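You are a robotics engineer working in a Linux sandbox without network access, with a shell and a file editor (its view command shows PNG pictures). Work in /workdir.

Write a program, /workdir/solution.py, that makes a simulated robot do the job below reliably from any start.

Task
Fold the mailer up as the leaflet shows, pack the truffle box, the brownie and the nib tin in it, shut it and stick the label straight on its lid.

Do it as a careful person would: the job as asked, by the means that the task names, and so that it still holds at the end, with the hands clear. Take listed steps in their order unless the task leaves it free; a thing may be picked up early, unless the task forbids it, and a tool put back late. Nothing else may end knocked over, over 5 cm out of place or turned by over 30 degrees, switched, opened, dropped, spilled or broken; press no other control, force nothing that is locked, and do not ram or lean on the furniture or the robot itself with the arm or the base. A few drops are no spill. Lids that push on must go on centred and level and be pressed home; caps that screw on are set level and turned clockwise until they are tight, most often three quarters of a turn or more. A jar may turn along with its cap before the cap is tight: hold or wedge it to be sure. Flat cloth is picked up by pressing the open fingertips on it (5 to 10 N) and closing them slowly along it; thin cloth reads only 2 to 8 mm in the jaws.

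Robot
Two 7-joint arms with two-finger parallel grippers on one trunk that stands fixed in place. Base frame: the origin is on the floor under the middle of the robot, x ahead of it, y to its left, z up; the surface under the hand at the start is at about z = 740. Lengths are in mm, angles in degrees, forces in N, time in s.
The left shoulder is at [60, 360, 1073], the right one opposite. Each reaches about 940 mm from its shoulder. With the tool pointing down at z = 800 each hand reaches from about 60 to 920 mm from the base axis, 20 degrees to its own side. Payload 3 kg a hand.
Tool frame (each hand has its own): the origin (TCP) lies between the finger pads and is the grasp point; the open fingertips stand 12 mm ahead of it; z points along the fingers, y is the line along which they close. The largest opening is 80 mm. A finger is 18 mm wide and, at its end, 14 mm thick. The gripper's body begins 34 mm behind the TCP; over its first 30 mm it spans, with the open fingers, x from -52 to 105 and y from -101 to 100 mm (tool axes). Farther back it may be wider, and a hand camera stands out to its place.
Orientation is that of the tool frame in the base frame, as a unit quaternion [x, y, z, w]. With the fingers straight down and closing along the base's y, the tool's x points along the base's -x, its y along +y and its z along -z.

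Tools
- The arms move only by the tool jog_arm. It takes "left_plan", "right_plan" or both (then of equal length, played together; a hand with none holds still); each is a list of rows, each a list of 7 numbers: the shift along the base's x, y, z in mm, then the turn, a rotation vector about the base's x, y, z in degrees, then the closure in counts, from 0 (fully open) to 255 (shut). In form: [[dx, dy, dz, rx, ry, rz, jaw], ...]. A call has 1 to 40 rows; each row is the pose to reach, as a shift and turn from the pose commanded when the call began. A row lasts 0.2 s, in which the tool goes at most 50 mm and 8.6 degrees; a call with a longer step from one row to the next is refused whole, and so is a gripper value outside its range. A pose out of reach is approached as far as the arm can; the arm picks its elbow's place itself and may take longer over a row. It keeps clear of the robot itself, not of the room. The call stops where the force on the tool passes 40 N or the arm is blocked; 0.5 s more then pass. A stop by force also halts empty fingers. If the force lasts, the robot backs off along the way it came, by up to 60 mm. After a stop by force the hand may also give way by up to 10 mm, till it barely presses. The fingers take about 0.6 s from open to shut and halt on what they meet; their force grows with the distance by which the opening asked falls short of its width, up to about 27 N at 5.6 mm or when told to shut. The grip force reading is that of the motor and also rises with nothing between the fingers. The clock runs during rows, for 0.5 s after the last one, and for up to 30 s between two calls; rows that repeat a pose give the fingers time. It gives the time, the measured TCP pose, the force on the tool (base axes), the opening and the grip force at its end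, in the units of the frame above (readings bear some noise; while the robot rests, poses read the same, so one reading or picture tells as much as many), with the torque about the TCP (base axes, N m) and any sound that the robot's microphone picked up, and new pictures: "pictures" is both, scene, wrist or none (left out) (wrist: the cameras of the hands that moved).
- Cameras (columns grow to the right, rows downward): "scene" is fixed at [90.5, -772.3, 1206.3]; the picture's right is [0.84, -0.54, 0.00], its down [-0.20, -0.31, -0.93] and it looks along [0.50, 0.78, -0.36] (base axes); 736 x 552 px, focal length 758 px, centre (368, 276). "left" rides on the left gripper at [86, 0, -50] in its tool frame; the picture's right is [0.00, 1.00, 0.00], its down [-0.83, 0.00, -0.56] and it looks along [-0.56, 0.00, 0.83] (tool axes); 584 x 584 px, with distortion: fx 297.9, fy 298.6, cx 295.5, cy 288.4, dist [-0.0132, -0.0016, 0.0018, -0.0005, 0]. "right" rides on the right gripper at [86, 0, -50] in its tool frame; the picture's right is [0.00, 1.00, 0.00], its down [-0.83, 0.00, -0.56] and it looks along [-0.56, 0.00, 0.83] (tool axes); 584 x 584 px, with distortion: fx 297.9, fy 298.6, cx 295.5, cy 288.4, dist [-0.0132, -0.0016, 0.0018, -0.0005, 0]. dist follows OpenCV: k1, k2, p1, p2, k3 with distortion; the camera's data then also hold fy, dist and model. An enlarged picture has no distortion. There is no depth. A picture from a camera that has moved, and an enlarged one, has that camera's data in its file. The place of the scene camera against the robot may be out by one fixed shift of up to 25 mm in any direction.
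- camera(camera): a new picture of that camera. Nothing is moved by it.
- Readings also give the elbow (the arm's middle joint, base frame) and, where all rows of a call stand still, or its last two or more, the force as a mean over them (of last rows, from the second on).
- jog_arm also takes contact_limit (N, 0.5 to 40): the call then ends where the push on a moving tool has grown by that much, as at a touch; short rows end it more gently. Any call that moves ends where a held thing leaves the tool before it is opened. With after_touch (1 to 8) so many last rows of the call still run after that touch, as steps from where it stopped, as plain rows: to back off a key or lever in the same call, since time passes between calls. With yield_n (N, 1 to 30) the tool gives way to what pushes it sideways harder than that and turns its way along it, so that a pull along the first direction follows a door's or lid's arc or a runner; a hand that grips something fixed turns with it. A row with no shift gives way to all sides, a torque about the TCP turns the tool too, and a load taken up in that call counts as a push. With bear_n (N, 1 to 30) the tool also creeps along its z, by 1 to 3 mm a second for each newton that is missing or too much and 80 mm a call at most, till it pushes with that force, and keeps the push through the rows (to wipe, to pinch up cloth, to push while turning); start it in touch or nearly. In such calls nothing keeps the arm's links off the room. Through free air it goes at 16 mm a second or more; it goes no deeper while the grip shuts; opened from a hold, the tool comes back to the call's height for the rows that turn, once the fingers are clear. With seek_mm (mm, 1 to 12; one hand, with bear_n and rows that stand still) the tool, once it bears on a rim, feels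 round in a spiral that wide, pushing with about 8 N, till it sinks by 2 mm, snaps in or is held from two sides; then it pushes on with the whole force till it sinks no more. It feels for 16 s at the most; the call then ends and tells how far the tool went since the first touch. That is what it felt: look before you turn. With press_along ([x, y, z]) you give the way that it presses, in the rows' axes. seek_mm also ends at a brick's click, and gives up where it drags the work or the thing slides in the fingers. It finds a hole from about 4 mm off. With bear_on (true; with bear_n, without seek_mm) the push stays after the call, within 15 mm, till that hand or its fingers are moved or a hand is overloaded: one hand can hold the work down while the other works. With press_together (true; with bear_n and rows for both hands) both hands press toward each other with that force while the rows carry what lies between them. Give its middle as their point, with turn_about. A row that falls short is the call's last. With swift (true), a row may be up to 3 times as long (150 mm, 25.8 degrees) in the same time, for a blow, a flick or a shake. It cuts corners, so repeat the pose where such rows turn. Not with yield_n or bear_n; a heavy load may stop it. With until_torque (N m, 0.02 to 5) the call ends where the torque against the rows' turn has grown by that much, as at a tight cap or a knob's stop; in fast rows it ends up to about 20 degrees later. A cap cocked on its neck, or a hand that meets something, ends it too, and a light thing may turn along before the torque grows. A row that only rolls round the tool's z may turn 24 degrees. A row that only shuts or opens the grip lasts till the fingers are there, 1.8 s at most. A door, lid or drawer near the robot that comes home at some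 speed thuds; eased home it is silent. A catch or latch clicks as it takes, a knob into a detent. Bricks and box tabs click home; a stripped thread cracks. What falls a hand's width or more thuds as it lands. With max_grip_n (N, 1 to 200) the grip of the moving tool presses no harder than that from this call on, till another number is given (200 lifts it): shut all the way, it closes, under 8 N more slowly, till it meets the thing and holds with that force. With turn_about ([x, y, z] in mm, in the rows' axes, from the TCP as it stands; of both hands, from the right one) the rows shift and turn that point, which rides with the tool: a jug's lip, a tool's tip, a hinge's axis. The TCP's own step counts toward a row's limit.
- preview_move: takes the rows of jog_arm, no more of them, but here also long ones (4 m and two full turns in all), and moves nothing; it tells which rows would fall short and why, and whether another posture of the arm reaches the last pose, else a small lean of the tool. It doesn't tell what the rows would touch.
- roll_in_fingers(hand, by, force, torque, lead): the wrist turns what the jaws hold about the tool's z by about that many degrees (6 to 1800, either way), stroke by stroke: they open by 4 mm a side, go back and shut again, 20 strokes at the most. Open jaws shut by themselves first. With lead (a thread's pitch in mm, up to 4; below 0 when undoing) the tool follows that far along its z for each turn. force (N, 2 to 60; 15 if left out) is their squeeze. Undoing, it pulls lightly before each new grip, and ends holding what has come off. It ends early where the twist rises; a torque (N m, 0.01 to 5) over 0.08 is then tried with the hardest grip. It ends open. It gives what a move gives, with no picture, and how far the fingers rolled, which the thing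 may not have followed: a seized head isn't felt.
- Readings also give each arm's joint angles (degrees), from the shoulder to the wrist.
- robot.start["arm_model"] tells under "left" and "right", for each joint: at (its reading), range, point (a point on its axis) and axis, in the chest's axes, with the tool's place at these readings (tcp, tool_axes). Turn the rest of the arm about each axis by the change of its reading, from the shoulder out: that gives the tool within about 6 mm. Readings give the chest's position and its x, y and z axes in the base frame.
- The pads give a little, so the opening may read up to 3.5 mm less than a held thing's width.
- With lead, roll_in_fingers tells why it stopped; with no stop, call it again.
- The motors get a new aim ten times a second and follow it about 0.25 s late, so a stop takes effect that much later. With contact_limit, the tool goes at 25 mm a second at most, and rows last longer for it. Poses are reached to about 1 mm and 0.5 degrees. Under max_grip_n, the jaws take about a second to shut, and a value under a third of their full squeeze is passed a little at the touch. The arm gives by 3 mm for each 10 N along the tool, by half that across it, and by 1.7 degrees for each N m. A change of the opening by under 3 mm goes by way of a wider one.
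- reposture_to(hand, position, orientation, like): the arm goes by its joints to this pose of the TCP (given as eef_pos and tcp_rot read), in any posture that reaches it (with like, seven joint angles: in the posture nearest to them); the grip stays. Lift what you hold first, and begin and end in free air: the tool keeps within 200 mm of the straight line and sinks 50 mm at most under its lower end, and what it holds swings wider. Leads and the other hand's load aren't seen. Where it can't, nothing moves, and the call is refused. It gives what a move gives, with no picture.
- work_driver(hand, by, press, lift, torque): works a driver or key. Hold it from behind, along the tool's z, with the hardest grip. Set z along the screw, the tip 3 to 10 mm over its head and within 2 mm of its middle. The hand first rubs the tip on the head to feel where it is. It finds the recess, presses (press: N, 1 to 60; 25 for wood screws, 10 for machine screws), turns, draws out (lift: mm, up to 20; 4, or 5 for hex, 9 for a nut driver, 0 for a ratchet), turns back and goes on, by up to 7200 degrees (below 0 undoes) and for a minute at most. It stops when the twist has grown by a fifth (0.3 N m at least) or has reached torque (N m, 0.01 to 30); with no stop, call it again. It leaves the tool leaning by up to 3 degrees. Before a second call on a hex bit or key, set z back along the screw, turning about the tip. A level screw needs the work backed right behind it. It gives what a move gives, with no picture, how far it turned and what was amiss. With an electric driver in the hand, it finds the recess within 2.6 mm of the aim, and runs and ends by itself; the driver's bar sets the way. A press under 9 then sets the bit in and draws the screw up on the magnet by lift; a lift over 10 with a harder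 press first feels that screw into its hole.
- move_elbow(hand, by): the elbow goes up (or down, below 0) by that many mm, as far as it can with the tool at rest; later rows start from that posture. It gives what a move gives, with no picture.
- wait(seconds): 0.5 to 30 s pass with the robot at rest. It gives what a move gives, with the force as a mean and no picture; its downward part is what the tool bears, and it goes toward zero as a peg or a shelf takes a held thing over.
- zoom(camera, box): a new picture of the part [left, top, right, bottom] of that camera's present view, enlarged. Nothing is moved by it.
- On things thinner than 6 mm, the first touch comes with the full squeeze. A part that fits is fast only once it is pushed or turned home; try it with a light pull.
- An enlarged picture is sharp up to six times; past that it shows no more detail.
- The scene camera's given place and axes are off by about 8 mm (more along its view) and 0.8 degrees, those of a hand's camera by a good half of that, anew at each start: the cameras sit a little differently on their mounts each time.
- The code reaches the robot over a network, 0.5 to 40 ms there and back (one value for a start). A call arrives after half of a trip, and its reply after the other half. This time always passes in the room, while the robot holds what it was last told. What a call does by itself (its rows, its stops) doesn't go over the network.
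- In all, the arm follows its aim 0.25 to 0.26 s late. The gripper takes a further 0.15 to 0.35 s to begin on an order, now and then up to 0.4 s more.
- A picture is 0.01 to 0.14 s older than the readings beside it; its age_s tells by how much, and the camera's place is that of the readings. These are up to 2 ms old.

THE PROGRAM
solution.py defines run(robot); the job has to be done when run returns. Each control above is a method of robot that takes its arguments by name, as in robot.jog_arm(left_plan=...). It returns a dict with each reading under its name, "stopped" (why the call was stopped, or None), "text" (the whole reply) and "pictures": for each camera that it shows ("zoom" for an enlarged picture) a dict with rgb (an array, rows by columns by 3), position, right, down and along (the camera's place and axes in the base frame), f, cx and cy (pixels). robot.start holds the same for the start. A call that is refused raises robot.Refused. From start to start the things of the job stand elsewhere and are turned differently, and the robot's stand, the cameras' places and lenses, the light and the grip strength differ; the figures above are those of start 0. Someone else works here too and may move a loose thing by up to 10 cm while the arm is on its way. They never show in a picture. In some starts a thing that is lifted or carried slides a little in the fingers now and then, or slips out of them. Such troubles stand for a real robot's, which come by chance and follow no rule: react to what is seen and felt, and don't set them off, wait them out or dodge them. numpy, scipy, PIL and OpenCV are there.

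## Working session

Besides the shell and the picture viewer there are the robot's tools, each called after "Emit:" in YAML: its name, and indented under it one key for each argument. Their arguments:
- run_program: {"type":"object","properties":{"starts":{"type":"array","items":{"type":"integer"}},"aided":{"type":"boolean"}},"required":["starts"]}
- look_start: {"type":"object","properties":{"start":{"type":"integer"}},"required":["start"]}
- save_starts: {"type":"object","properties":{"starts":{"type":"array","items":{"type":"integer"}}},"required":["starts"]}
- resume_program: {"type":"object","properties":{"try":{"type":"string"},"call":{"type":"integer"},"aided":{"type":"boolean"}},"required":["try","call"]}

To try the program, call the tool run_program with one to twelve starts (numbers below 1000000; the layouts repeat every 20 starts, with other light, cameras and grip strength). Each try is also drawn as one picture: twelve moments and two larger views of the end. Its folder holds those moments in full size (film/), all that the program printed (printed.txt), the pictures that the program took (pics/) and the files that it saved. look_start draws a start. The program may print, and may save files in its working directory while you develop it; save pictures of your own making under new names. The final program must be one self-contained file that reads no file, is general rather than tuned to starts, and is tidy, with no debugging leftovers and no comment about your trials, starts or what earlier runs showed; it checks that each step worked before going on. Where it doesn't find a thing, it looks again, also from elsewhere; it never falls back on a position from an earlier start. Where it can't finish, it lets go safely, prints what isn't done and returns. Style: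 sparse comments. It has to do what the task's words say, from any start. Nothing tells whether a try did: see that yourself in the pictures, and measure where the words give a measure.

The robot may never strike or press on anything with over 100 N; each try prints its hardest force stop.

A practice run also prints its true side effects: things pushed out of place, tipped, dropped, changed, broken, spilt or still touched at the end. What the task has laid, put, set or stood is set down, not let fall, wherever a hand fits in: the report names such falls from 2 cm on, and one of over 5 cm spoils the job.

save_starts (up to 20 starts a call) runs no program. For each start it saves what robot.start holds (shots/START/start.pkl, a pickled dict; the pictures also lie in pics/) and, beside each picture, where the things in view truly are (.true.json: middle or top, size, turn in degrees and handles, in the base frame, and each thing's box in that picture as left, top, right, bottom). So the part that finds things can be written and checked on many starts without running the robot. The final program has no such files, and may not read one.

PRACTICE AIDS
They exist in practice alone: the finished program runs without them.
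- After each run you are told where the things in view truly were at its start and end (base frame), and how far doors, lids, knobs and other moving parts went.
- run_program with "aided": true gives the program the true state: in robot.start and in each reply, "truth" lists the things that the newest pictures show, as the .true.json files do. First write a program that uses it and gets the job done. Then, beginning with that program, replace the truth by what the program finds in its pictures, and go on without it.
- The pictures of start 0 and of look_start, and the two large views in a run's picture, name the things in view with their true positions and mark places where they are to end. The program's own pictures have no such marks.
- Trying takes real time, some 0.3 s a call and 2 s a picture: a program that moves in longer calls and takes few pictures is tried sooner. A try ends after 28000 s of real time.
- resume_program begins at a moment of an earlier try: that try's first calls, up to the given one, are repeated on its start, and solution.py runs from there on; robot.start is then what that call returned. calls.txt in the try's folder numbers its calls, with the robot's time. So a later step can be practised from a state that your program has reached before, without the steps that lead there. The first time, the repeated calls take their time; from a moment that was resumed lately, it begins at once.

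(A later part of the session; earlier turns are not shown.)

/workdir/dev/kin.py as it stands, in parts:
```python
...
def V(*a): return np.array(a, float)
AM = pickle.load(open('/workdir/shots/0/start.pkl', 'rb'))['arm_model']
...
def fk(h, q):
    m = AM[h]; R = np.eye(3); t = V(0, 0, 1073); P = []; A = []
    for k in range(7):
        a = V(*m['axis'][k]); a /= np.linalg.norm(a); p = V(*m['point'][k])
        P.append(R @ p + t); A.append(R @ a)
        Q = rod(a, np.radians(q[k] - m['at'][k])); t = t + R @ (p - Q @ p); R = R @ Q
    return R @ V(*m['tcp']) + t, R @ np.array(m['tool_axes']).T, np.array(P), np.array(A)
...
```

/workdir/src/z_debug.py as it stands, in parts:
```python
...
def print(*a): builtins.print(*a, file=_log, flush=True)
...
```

View /tmp/m.png

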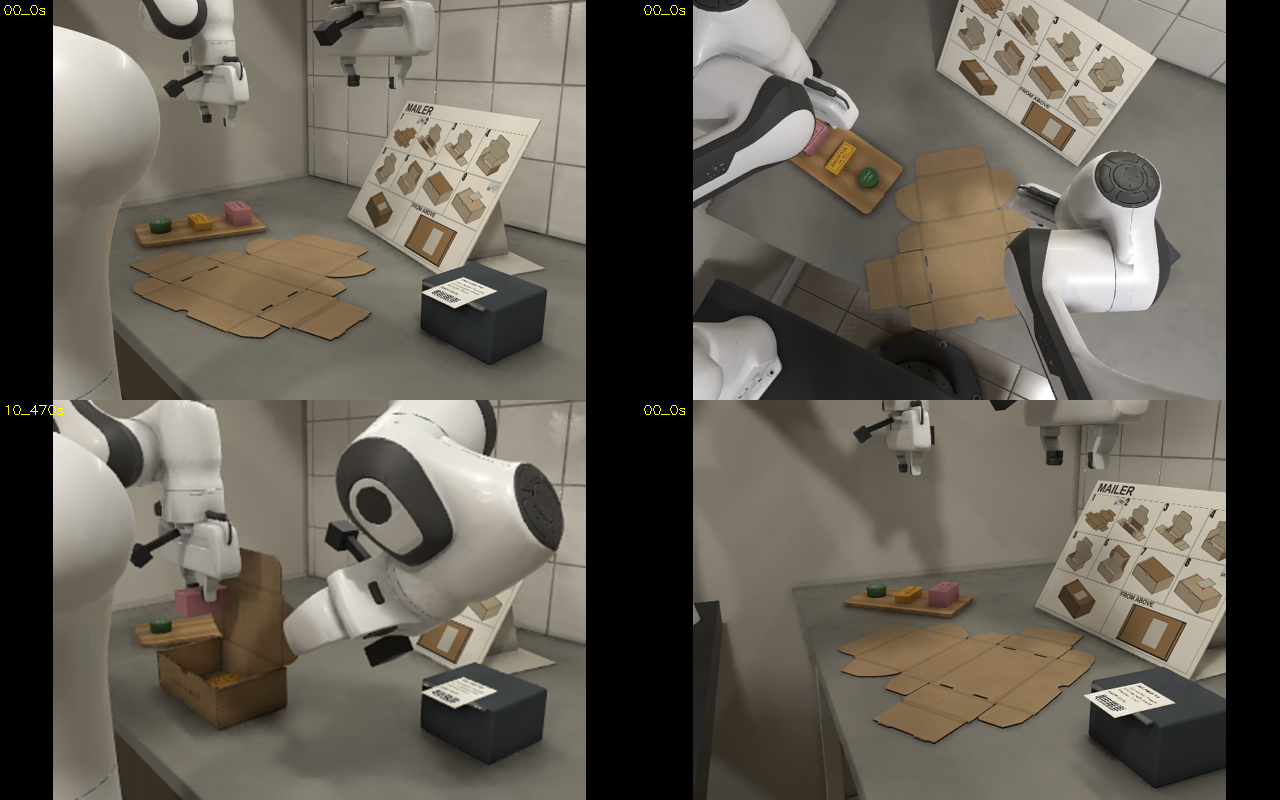

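```bash
cd /workdir/dev; cat >> kin.py <<'E'
E
cat > drift.py <<'E'
from kin import *
def track(h, q, p, R, W=None, gain=0., it=4):
    lo, hi = np.array(AM[h]['range']).T; q = np.array(q, float); W = np.ones(7) if W is None else np.array(W, float)
    for i in range(it * 4):
        t, Q, P, A = fk(h, q)
        e = np.r_[(p - t) / 1000, Rot.from_matrix(R @ Q.T).as_rotvec()]
        if np.abs(e).max() < 2e-4: break
        J = np.vstack([np.cross(A, t - P).T / 1000, A.T]); free = W.copy()
        for _ in range(2):
            d = free * (J.T @ np.linalg.solve(J * free @ J.T + 1e-6 * np.eye(6), e)); out = (q + np.degrees(d) > hi) | (q + np.degrees(d) < lo)
            if not out.any(): break
            free = free * ~out
        d *= min(1, .04 / np.abs(d).max())
        q = np.clip(q + np.degrees(d), lo, hi)
    return q, np.linalg.norm(e[:3]) * 1000 + np.degrees(np.linalg.norm(e[3:]))
if __name__ == '__main__':
    from t_slide import G
    for q0, goal, n in (([56,22,-6,138,6,20,44], [52,-28,-26,159,48,37,60], 20), ([50,22,-1,138,1,20,48], [42,-28,-26,160,61,47,61], 23), ([65,23,-14,138,14,21,39], [66,-29,-34,157,28,31,67], 17)):
        b = G['Job'].__new__(G['Job']); t, Q, *_ = fk('left', q0); b.aim = {'left': (t, Q)}; b.opening = {'left': 0}
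        rows = b.rows('left', [(t + (0, 0, 110),), (V(*t[:2], 1030),), G['side_view']('left', G['Frame'](380, -60, -1), 210, 290)])
        q = q0; out = []
        for p, R, w in rows: q, e = track('left', q, p, R); out.append(q)
        k = np.argmin([abs(q[4] - goal[4]) for q in out]); print(out[k], goal, '->', out[-1])
    q = [44.6, 0.4, -9.0, 149.8, 0.1, 29.7, 36.2]; t, Q, *_ = fk('left', q)
    for d in ((0, 30, 0), (0, 0, 30), (0, 30, 0), (0, 0, 30)): t = t + d; q, e = track('left', q, t, Q); print(np.round(q, 1).tolist())
E
python3 drift.py
```

```text
[ 56. -30. -31. 159.  48.  36.  63.] [52, -28, -26, 159, 48, 37, 60] -> [ 54. -33. -38. 161.  55.  41.  66.]
[ 47. -30. -31. 160.  59.  45.  63.] [42, -28, -26, 160, 61, 47, 61] -> [ 47. -30. -31. 160.  59.  45.  63.]
[ 66. -30. -35. 158.  28.  31.  69.] [66, -29, -34, 157, 28, 31, 67] -> [ 65. -39. -49. 162.  44.  35.  73.]
[42.9, -2.0, -10.7, 152.9, -0.8, 29.0, 33.5]
[42.6, -6.8, -10.7, 152.2, -2.2, 34.3, 34.5]
[40.7, -9.3, -12.6, 155.0, -3.6, 34.0, 31.9]
[40.4, -13.7, -12.2, 153.8, -4.5, 39.6, 32.6]
```

```bash
cd /workdir; ls; wc -l src/*; cat mk; cat src/c_arms.py
```

```text
L
S
__pycache__
dev
mk
pics
runs
shots
solution.py
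src
src_050
src_052
start0
   85 src/a_base.py
  351 src/b_vision.py
  231 src/c_arms.py
  179 src/d_room.py
  476 src/e_fold.py
  320 src/f_pack.py
   65 src/g_main.py
   17 src/t1.py
   15 src/t2.py
   11 src/t3.py
   12 src/t4.py
   92 src/z_debug.py
 1854 total
#!/bin/bash
# ./mk final | ./mk 'dict(stop=2)' [state.pkl ...]
cd /workdir/src; cat a_base.py b_vision.py c_arms.py d_room.py e_fold.py f_pack.py g_main.py > ../solution.py
[ "$1" = final ] && exit
cat z_debug.py >> ../solution.py; echo "OPT = ${1:-dict()}" >> ../solution.py; shift
python3 - "$@" >> ../solution.py <<'P'
import sys,base64
print('import base64\nRESUME = [pickle.loads(base64.b64decode(s)) for s in', [base64.b64encode(open('/workdir/'+f,'rb').read()) for f in sys.argv[1:]], ']')
P


# ---------------------------------------------------------------- moving

SHOULDER = {h: vec(60, 360 * s, 1073) for h, s in SIDE.items()}
FOLDED, STRETCHED = 290, 680


def split(R, hand):
    """A tool's lean (a rotation vector) and its roll, the roll within that wrist's range."""
    axis = np.cross(-UP, R[:, 2])
    size = np.linalg.norm(axis)
    lean = axis / max(size, 1e-9) * np.degrees(np.arctan2(size, -R[2, 2]))
    Q, s = rotmat(lean).T @ R @ DOWN, SIDE[hand]
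    return np.r_[lean, s * (wrap(s * np.degrees(np.arctan2(Q[1, 0], Q[0, 0])) + 65) - 65)]


def join(angles):
    return rotmat(angles[:3]) @ rz(angles[3]) @ DOWN


def sideways(hand, lean, camera_out=False):
    """Jaws closing along the box's depth, the hand leaning to its own side."""
    s = SIDE[hand]
    return rx(-lean * s) @ rz((-90 if camera_out else 90) * s) @ DOWN


def stretch(hand, p, axis):
    """How far the wrist is from the shoulder with the tool at p pointing along axis, the elbow up."""
    wrist = p - 207 * axis - SHOULDER[hand]
    forearm = 325 * UP - wrist
    forearm -= (forearm * axis).sum(-1, keepdims=True) * axis
    return np.linalg.norm(wrist + 88 * forearm / np.linalg.norm(forearm, axis=-1, keepdims=True), axis=-1)


def at_ease(hand, p, R):
    """The pose, moved ahead as far as is needed to keep the arm from folding up."""
    while stretch(hand, p, R[:, 2]) < FOLDED:
        p = p + vec(5, 0, 0)
    return p, R


def tip_at(p, R):
    return p - TIP * R[:, 2]


def tip_corners(R, width=0.):
    return np.array([R @ vec(x, y * (width / 2 + 14), TIP) for x in (-8.8, 8.8) for y in (-1, 1)])


def over_table(p, R, width, gap):
    return vec(p[0], p[1], TABLE + gap - tip_corners(R, width)[:, 2].min())


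class Arms:
    """Turns ways of (position, orientation, opening, step) into rows; None keeps a value."""

    def __init__(self, robot):
        self.robot, self.readings = robot, robot.start
        self.aim = {h: self.pose(h) for h in SIDE}
        self.opening = {h: 80. for h in SIDE}
        self.trust = {h: 1 for h in SIDE}
        self.mounts = {h: np.zeros(6) for h in SIDE}
        self.pressing, self.load, self.clicks = {}, {}, 0

    def pose(self, hand):
        return vec(*self.readings[hand + '_eef_pos']), Rotation.from_quat(self.readings[hand + '_tcp_rot']).as_matrix()

    def force(self, hand):
        return vec(*self.readings[hand + '_contact_force'])

    def width(self, hand):
        return self.readings[hand + '_grip_width']

    def sync(self, hand):
        self.aim[hand] = self.pose(hand)[0], self.aim[hand][1]

    def call(self, name, **arguments):
        try:
            reply = getattr(self.robot, name)(**arguments)
        except self.robot.Refused as refusal:
            raise Failed(f'a call was refused ({refusal})') from refusal
        if 'left_eef_pos' in reply:
            self.readings = reply
        self.clicks += sum(line.count('click') for line in reply['text'].split('\n') if 'heard' in line)
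        return reply

    def view(self, hand):
        return View(self.call('camera', camera=hand)['pictures'][hand], hand, self.readings, self.mounts[hand])

    def rows(self, hand, way, step=40., turn=7.):
        (p0, R0), w0, out = self.aim[hand], self.opening[hand], []
        for point in way:
            p, R, w, pace = (old if new is None else new for new, old in zip((*point, None, None, None), (p0, R0, w0, step)))
            begin = split(R0, hand)
            change = split(R, hand) - begin
            n = max(1, int(np.ceil(max(np.linalg.norm(p - p0) / pace, np.linalg.norm(change) * 1.15 / turn) - 1e-6)))
            out += [(p0 + (p - p0) * k / n, join(begin + change * k / n), w) for k in range(1, n + 1)]
            p0, R0, w0 = p, R, w
        return out

    def go(self, hand, *way, **options):
        return self.both({hand: way}, **options)

    def both(self, ways, step=40., turn=7., rest=0, **options):
        paths = {h: self.rows(h, way, step, turn) for h, way in ways.items()}
        return self.play({h: rows + rows[-1:] * rest for h, rows in paths.items()}, **options)

    def play(self, paths, retries=2, **options):
        """Gives False where a pressing or touching move was stopped; any other stop is a failure."""
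        n = max(map(len, paths.values()))
        paths = {h: rows + rows[-1:] * (n - len(rows)) for h, rows in paths.items()}
        feeling = 'bear_n' in options or 'contact_limit' in options
        for first in range(0, n, 40):
            plans = {}
            for h, rows in paths.items():
                p0, R0 = self.aim[h]
                self.pressing.pop(h, None)
                plans[h + '_plan'] = [[*map(float, p - p0), *map(float, rotvec(R @ R0.T)), round(255 * (1 - w / 80))]
                                      for p, R, w in rows[first:first + 40]]
            stop = self.call('jog_arm', **plans, **options)['stopped']
            for h, rows in paths.items():
                p, R, self.opening[h] = rows[min(first + 39, n - 1)]
                if stop:
                    self.aim[h], self.trust[h] = self.pose(h), 1
                else:
                    self.arrive(h, p, R, 'bear_n' in options)
            self.check_loads()
            if not stop:
                continue
            holder = next((h for h in self.pressing if f'({h} hand)' in stop), None)
            for h in self.pressing:
                self.arrive(h, None, self.aim[h][1], True)
            if retries and (holder and not feeling or not re.search('force|blocked|contact|touch', stop)):
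                if holder:
                    self.press(holder, *self.pressing[holder])
                row = re.search(r'row (\d+)', stop)
                k = min(first + (int(row[1]) - 1 if row else 0), n - 1)
                return self.play({h: self.rows(h, [rows[k]]) + rows[k + 1:] for h, rows in paths.items()}, retries - 1, **options)
            if feeling and 'blocked' not in stop:
                return False
            raise Failed(stop)
        for h in paths:
            if not feeling and self.slouching(h):
                self.call('move_elbow', hand=h, by=120)
        return True

    def take(self, hand, name, least):
        """From now on the hand should hold this, and so be open by the least width or more."""
        if self.width(hand) < least:
            raise Failed(f'the {name} was missed')
        self.load[hand] = name, least, self.aim[hand]

    def check_loads(self):
        for hand, (name, least, _) in list(self.load.items()):
            if self.width(hand) < least:
                del self.load[hand]
                raise Failed(f'the {name} slipped out of the fingers')

    def slouching(self, hand):
        """Whether the elbow hangs out towards the room, or in towards the trunk."""
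        (p, R), elbow = self.pose(hand), vec(*self.readings[hand + '_elbow'])
        outward = SIDE[hand] * np.cross(UP, p - 207 * R[:, 2] - SHOULDER[hand])
        sway = (elbow - SHOULDER[hand]) @ outward / np.linalg.norm(outward)
        farthest, widest = (460, 65) if hand == 'left' else (560, 160)
        return SIDE[hand] * elbow[1] > farthest or p[2] > TABLE + 80 and not -70 < sway < widest

    def arrive(self, hand, p, R, borne):
        """Keeps track of the pose that the robot holds as its aim, from which the next rows count."""
        (q, Q), force = self.pose(hand), self.force(hand)
        if borne:
            self.aim[hand], self.trust[hand] = (q - .42 * force[2] * (force[2] > 2) * UP, R), 0
            return
        self.aim[hand], gap = (p, R), np.linalg.norm(q - p)
        pinching = self.opening[hand] < 2 and 1 < self.width(hand) < 12
        if gap > 9 or np.linalg.norm(rotvec(Q @ R.T)) > 5:
            if np.linalg.norm(force) < 4:
                self.aim[hand], self.trust[hand] = (q, Q), 1
            if gap > 25:
                raise Failed(f'the {hand} hand fell short')
        elif np.linalg.norm(force) < 2.5 and self.trust[hand] < 4 and q[2] > TABLE + 50 and not pinching:
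            self.trust[hand] += 1
            self.aim[hand] = p + (q - p) / self.trust[hand], R

    def shift(self, hand, by, width=None, **options):
        return self.go(hand, (self.aim[hand][0] + by, None, width), **options)

    def skim(self, hand, p, R, width):
        """Comes down to a pose whose fingertips are just off the table."""
        self.go(hand, (p + 30 * UP, R, width), (p + 2.5 * UP, None, None, 15))
        for _ in range(3):
            error = p[2] - self.pose(hand)[0][2]
            if self.force(hand)[2] > 2.5:
                return self.shift(hand, (.3 + .3 * self.force(hand)[2]) * UP)
            if abs(error) > .3:
                self.shift(hand, error * UP, rest=1)

    def bear(self, hand, force, rows, along=-UP, **options):
        return self.go(hand, (None,), rest=rows - 1, bear_n=force, press_along=list(map(float, along)), **options)

    def feel(self, hand, along, reach):
        """Creeps on until something is met; gives whether that happened within reach."""
        start = self.pose(hand)[0]
        for rows in (6, 3, 3, 3, 3, 3):
            if not self.bear(hand, 5, rows, along) or (self.pose(hand)[0] - start) @ along > reach:
                return False
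            if self.force(hand) @ along < -3.3:
                return True
        return False

    def press(self, hand, force, along=-UP):
        lowest = self.pose(hand)[0][2] - 13
        for _ in range(3):
            self.bear(hand, 4.5, 5)
            if self.pose(hand)[0][2] < lowest:
                raise Failed(f'the {hand} hand finds nothing to press on')
            if (force < 14 or self.bear(hand, 11, 2, along)) and self.bear(hand, force, 4, along):
                break
        self.pressing[hand] = force, along

    def hold_down(self, hand, p, R, width=80., pull=0.):
        """Pins the card to the table, pulling a little against the push that is to come."""
        q = over_table(p, R, width, 3)
        self.go(hand, (q + 40 * UP, R, width), (q + 4 * UP, None, None, 20))
        self.press(hand, 19.5 + 2 * np.linalg.norm(pull), pull - UP)

    def holding(self, hand):
        return hand in self.pressing and self.force(hand)[2] > 12

    def let_go(self, hand, up=50):
        self.go(hand, (self.pose(hand)[0] + up * UP,), step=25, rest=1)
```

```bash
cd /workdir; cat src/d_room.py
```

```text
# ---------------------------------------------------------------- the table and what is on it

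STATIONS = [(600, 260, 22), (420, 320, 34), (590, 170, 42), (520, 430, 42)]
HAND_POINTS = np.vstack([*(block((-x, x), (y - 25, y + 25), z, 3) for y in (-75, -25, 25, 75)
                           for x, z in ((20, (-60, -36)), (31, (-100, -64)))),
                         *HAND_BODY[1:], block((-45, 45), (-45, 45), (-230, -125)), *finger_blocks(40)])


def thinned(points):
    points = points[points[:, 2] < 230]
    return points[np.unique(np.int32(points // 12), axis=0, return_index=True)[1]]


def within(M, thing):
    return bool(np.all(np.abs(M.local(thing.frame.origin)[:2]) < (56, 92)))


class Job(Arms):
    def __init__(self, robot):
        super().__init__(robot)
        self.box, self.leaflet = make_mailer(), make_leaflet()
        self.board = make_block('board', brown, 260, 140, 12)
        self.label = make_block('label', white, 80, 56, .5, 74.5)
        self.feeder = make_block('feeder', dark, 118, 120, 75)
        self.goods = [make_block('brownie', yellow, 78, 34, 18, 12), make_block('truffle box', pink, 76, 40, 36, 12),
                      make_block('nib tin', green, 45, 45, 22, 12)]
        self.edge, self.done = None, set()

    def views_from(self, place):
        self.both({h: [(*place(h, s), 80)] for h, s in SIDE.items()}, rest=1)
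        return [self.view(h) for h in SIDE]

    def station(self, x, y, pitch):
        return self.views_from(lambda h, s: (vec(x, y * s, 1070), ry(pitch) @ DOWN))

    def find(self, thing, views, *hidden, period=180, share=.4):
        """Searches the whole table, with more pictures from elsewhere if need be."""
        for place in [None, *STATIONS]:
            views = views + self.station(*place) if place else views
            clear = [v.without(*hidden) for v in views]
            if thing.search(clear, period) > .6 and thing.fit(clear)[0] > share:
                return
        raise Failed(f'the {thing.name} was not found')

    def look(self, *hands, views=(), slack=6., rough=False):
        """Brings the mailer's place and hinge angles up to date; gives its frame."""
        box = self.box
        views = [view.without(self.board) for view in [*views, *map(self.view, hands)]]
        before, score = box.state.copy(), box.scorer(views)
        for attempt, reach in enumerate((24 * rough, 24 * rough, 120)):
            box.state, box.slack[:3] = before.copy(), (12, 12, 5) if reach else (slack, slack, slack / 2.5)
            if attempt:
                box.slack[4:] = np.maximum(box.slack[4:], 10 * (np.abs(before[4:]) > 20))
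            if reach > 24:
                box.scan(score, x=steps(reach, 20), y=steps(reach, 20), yaw=steps(24, 12))
            if reach:
                box.scan(score, x=steps(24, 8), y=steps(24, 8), yaw=steps(8, 4))
            for hinge, i in [(k, box.index[k]) for k in box.hinges] * 2:
                if box.slack[i] >= 10:
                    box.scan(score, **{hinge: before[i] - box[hinge] + steps(2.5 * box.slack[i], 4)})
            share, size = box.fit(views)
            if share > .45 and size > 40:
                box.slack = np.minimum(box.slack, np.maximum(box.doubt, 3))
                return box.frame
        box.state = before
        raise Failed('the mailer is not seen as expected')

    def look_again(self, *hands):
        """Makes sure that the mailer was not moved while a hand was on its way to it."""
        before = self.box.state[:3].copy()
        M = self.look(*hands, slack=4)
        if np.abs(self.box.state[:3] - before).max() > 11:
            raise Failed('the mailer has been moved')
        return M

    def unpacked(self):
        return [t for t in self.goods if not within(self.box.frame, t)]

    def room(self, goods=True):
        """A function that gives how far points are, sideways, from anything that reaches up to them."""
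        cell, levels = 4., vec(0, 18, 40, 54, 81, 120, 170, 230)
        sheet = self.leaflet.solids()[0]
        things = [self.board, self.feeder, *self.unpacked() * goods]
        maps = []
        for level in levels:
            taken = np.zeros((300, 400), np.uint8)
            for solid in [sheet[sheet[:, 2] > TABLE + level - 20], *(t.solids()[0] for t in things)]:
                if solid[:, 2].max() > TABLE + level - 4:
                    cv2.fillConvexPoly(taken, cv2.convexHull(np.int32(solid[:, 1::-1] / cell + (200.5, .5))), 1)
            maps.append(cell * (cv2.distanceTransform(1 - taken, cv2.DIST_L2, 5) - cv2.distanceTransform(taken, cv2.DIST_L2, 5)))
        maps = np.array(maps)

        def gaps(points, poses):
            c, s = cos(poses[:, 2:]), sin(poses[:, 2:])
            x, y = poses[:, :1] + c * points[:, 0] - s * points[:, 1], poses[:, 1:2] + s * points[:, 0] + c * points[:, 1]
            level = np.maximum(np.searchsorted(levels, points[:, 2], 'right') - 1, 0)
            return maps[level, np.clip(np.int32(x / cell + .5), 0, 299), np.clip(np.int32(y / cell + 200.5), 0, 399)].min(1)
        return gaps

    def footprint(self):
        state = self.box.state.copy()
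        state[:3] = 0
        return thinned(np.vstack(self.box.solids(state)) - TABLE * UP)

    def best_place(self, tools, favourite, shun=()):
        """Where these poses (hand, place, orientation) have room and are in reach; shun keeps points off spots."""
        poses = np.stack(np.meshgrid(np.arange(self.edge + 72, 640, 12), steps(240, 12), steps(30, 5)), -1).reshape(-1, 3)
        c, s, gaps, here = cos(poses[:, 2]), sin(poses[:, 2]), self.room(not shun), self.box.state[:3]

        def turned(u, v, z):
            return np.c_[c * u - s * v, s * u + c * v, np.full_like(c, z)]

        def lack(value, least, scale):
            return (np.maximum(least - value, 0) / scale) ** 2

        origins = np.c_[poses[:, :2], np.full_like(c, TABLE)]
        cost = (((poses - favourite) / (45, 90, 8)) ** 2).sum(1) + lack(poses[:, 0], self.edge + 72 + 85 * np.abs(s), 3)
        reach = np.array([stretch(hand, origins + turned(*p), turned(*R[:, 2])) for hand, p, R in tools])
        cost += lack(reach.min(0), FOLDED, 7) + lack(STRETCHED, reach.max(0), 7)
        for u, v, spot, least in shun:
            cost += lack(np.linalg.norm((origins + turned(u, v, 0))[:, :2] - spot, axis=1), least, 8)
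        card, hands = self.footprint(), thinned(np.vstack([HAND_POINTS @ R.T + vec(*p) for _, p, R in tools]))
        best = np.inf, None
        for batch in np.array_split(np.argsort(cost), len(poses) // 100):
            if cost[batch[0]] > best[0]:
                break
            total = cost[batch] + lack(gaps(hands, poses[batch]), 24, 3) + lack(gaps(card, poses[batch]), 16, 2)
            for k in (.25, .5, .75) if self.box['back'] > 45 else ():
                total += lack(gaps(card, here + k * (poses[batch] - here)), 5, 3)
            best = min(best, (total.min(), batch[total.argmin()]))
        return Frame(*poses[best[1]])


def survey(b):
    box = b.box
    for _ in range(3):
        views = b.station(470, 170, 52)
        b.find(box, views, period=360, share=0)
        C = box.frame(50, 0, 0)
        views += b.station(min(C[0] + 130, 600), 340, 29)
        views += b.views_from(lambda h, s: (C + vec(-20, 190 * s, 230), rz(-70 * s) @ ry(10) @ DOWN))
        views += b.views_from(lambda h, s: (C + vec(0, 190 * s, 200), rz(-10 * s) @ sideways(h, 55)))
        box.search(views)
        for mount in b.mounts.values():
            mount[:] = 0
        if box.fit(views, (14, 12, 8, 6, 4, 3, 3, 2, 2), b.mounts)[0] > .75:
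            break
    else:
        raise Failed('the flat mailer was not found')
    b.edge = table_edge([v.without(box) for v in views], np.vstack(box.solids())[:, 0].min())
    for thing in [*b.goods, b.board]:
        b.find(thing, views, box, share=.15)
    find_leaflet(b, views)
    b.find(b.label, views, b.leaflet)
    place_feeder(b, views)


def find_leaflet(b, views):
    leaflet = b.leaflet
    for place in [None, *STATIONS]:
        views = views + b.station(*place) if place else views
        clear = [v.without(b.box, b.board) for v in views]
        leaflet.state[:3] = b.edge + 490, 0, 0
        score = leaflet.scorer(clear, 8)
        leaflet.scan(score, x=steps(120, 30), y=steps(250, 50), yaw=steps(20, 10))
        leaflet.scan(score, x=steps(24, 8), y=steps(45, 15), yaw=steps(8, 4))
        if leaflet.fit(clear, (20, 12, 8, 5, 3, 3))[0] > .4:
            return
    raise Failed('the leaflet was not found')


def place_feeder(b, views):
    """The feeder lies under the label's trailing end; the label's u is turned to point that way."""
    L = b.label.frame
    options = [vec(*L(43 * s, 0, 0)[:2], wrap(L.yaw + 90 - 90 * s), 0, 0) for s in (1, -1)]
    b.feeder.state = max(options, key=b.feeder.scorer([v.without(b.label) for v in views]))
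    b.label.state[2] = b.feeder['yaw']
```

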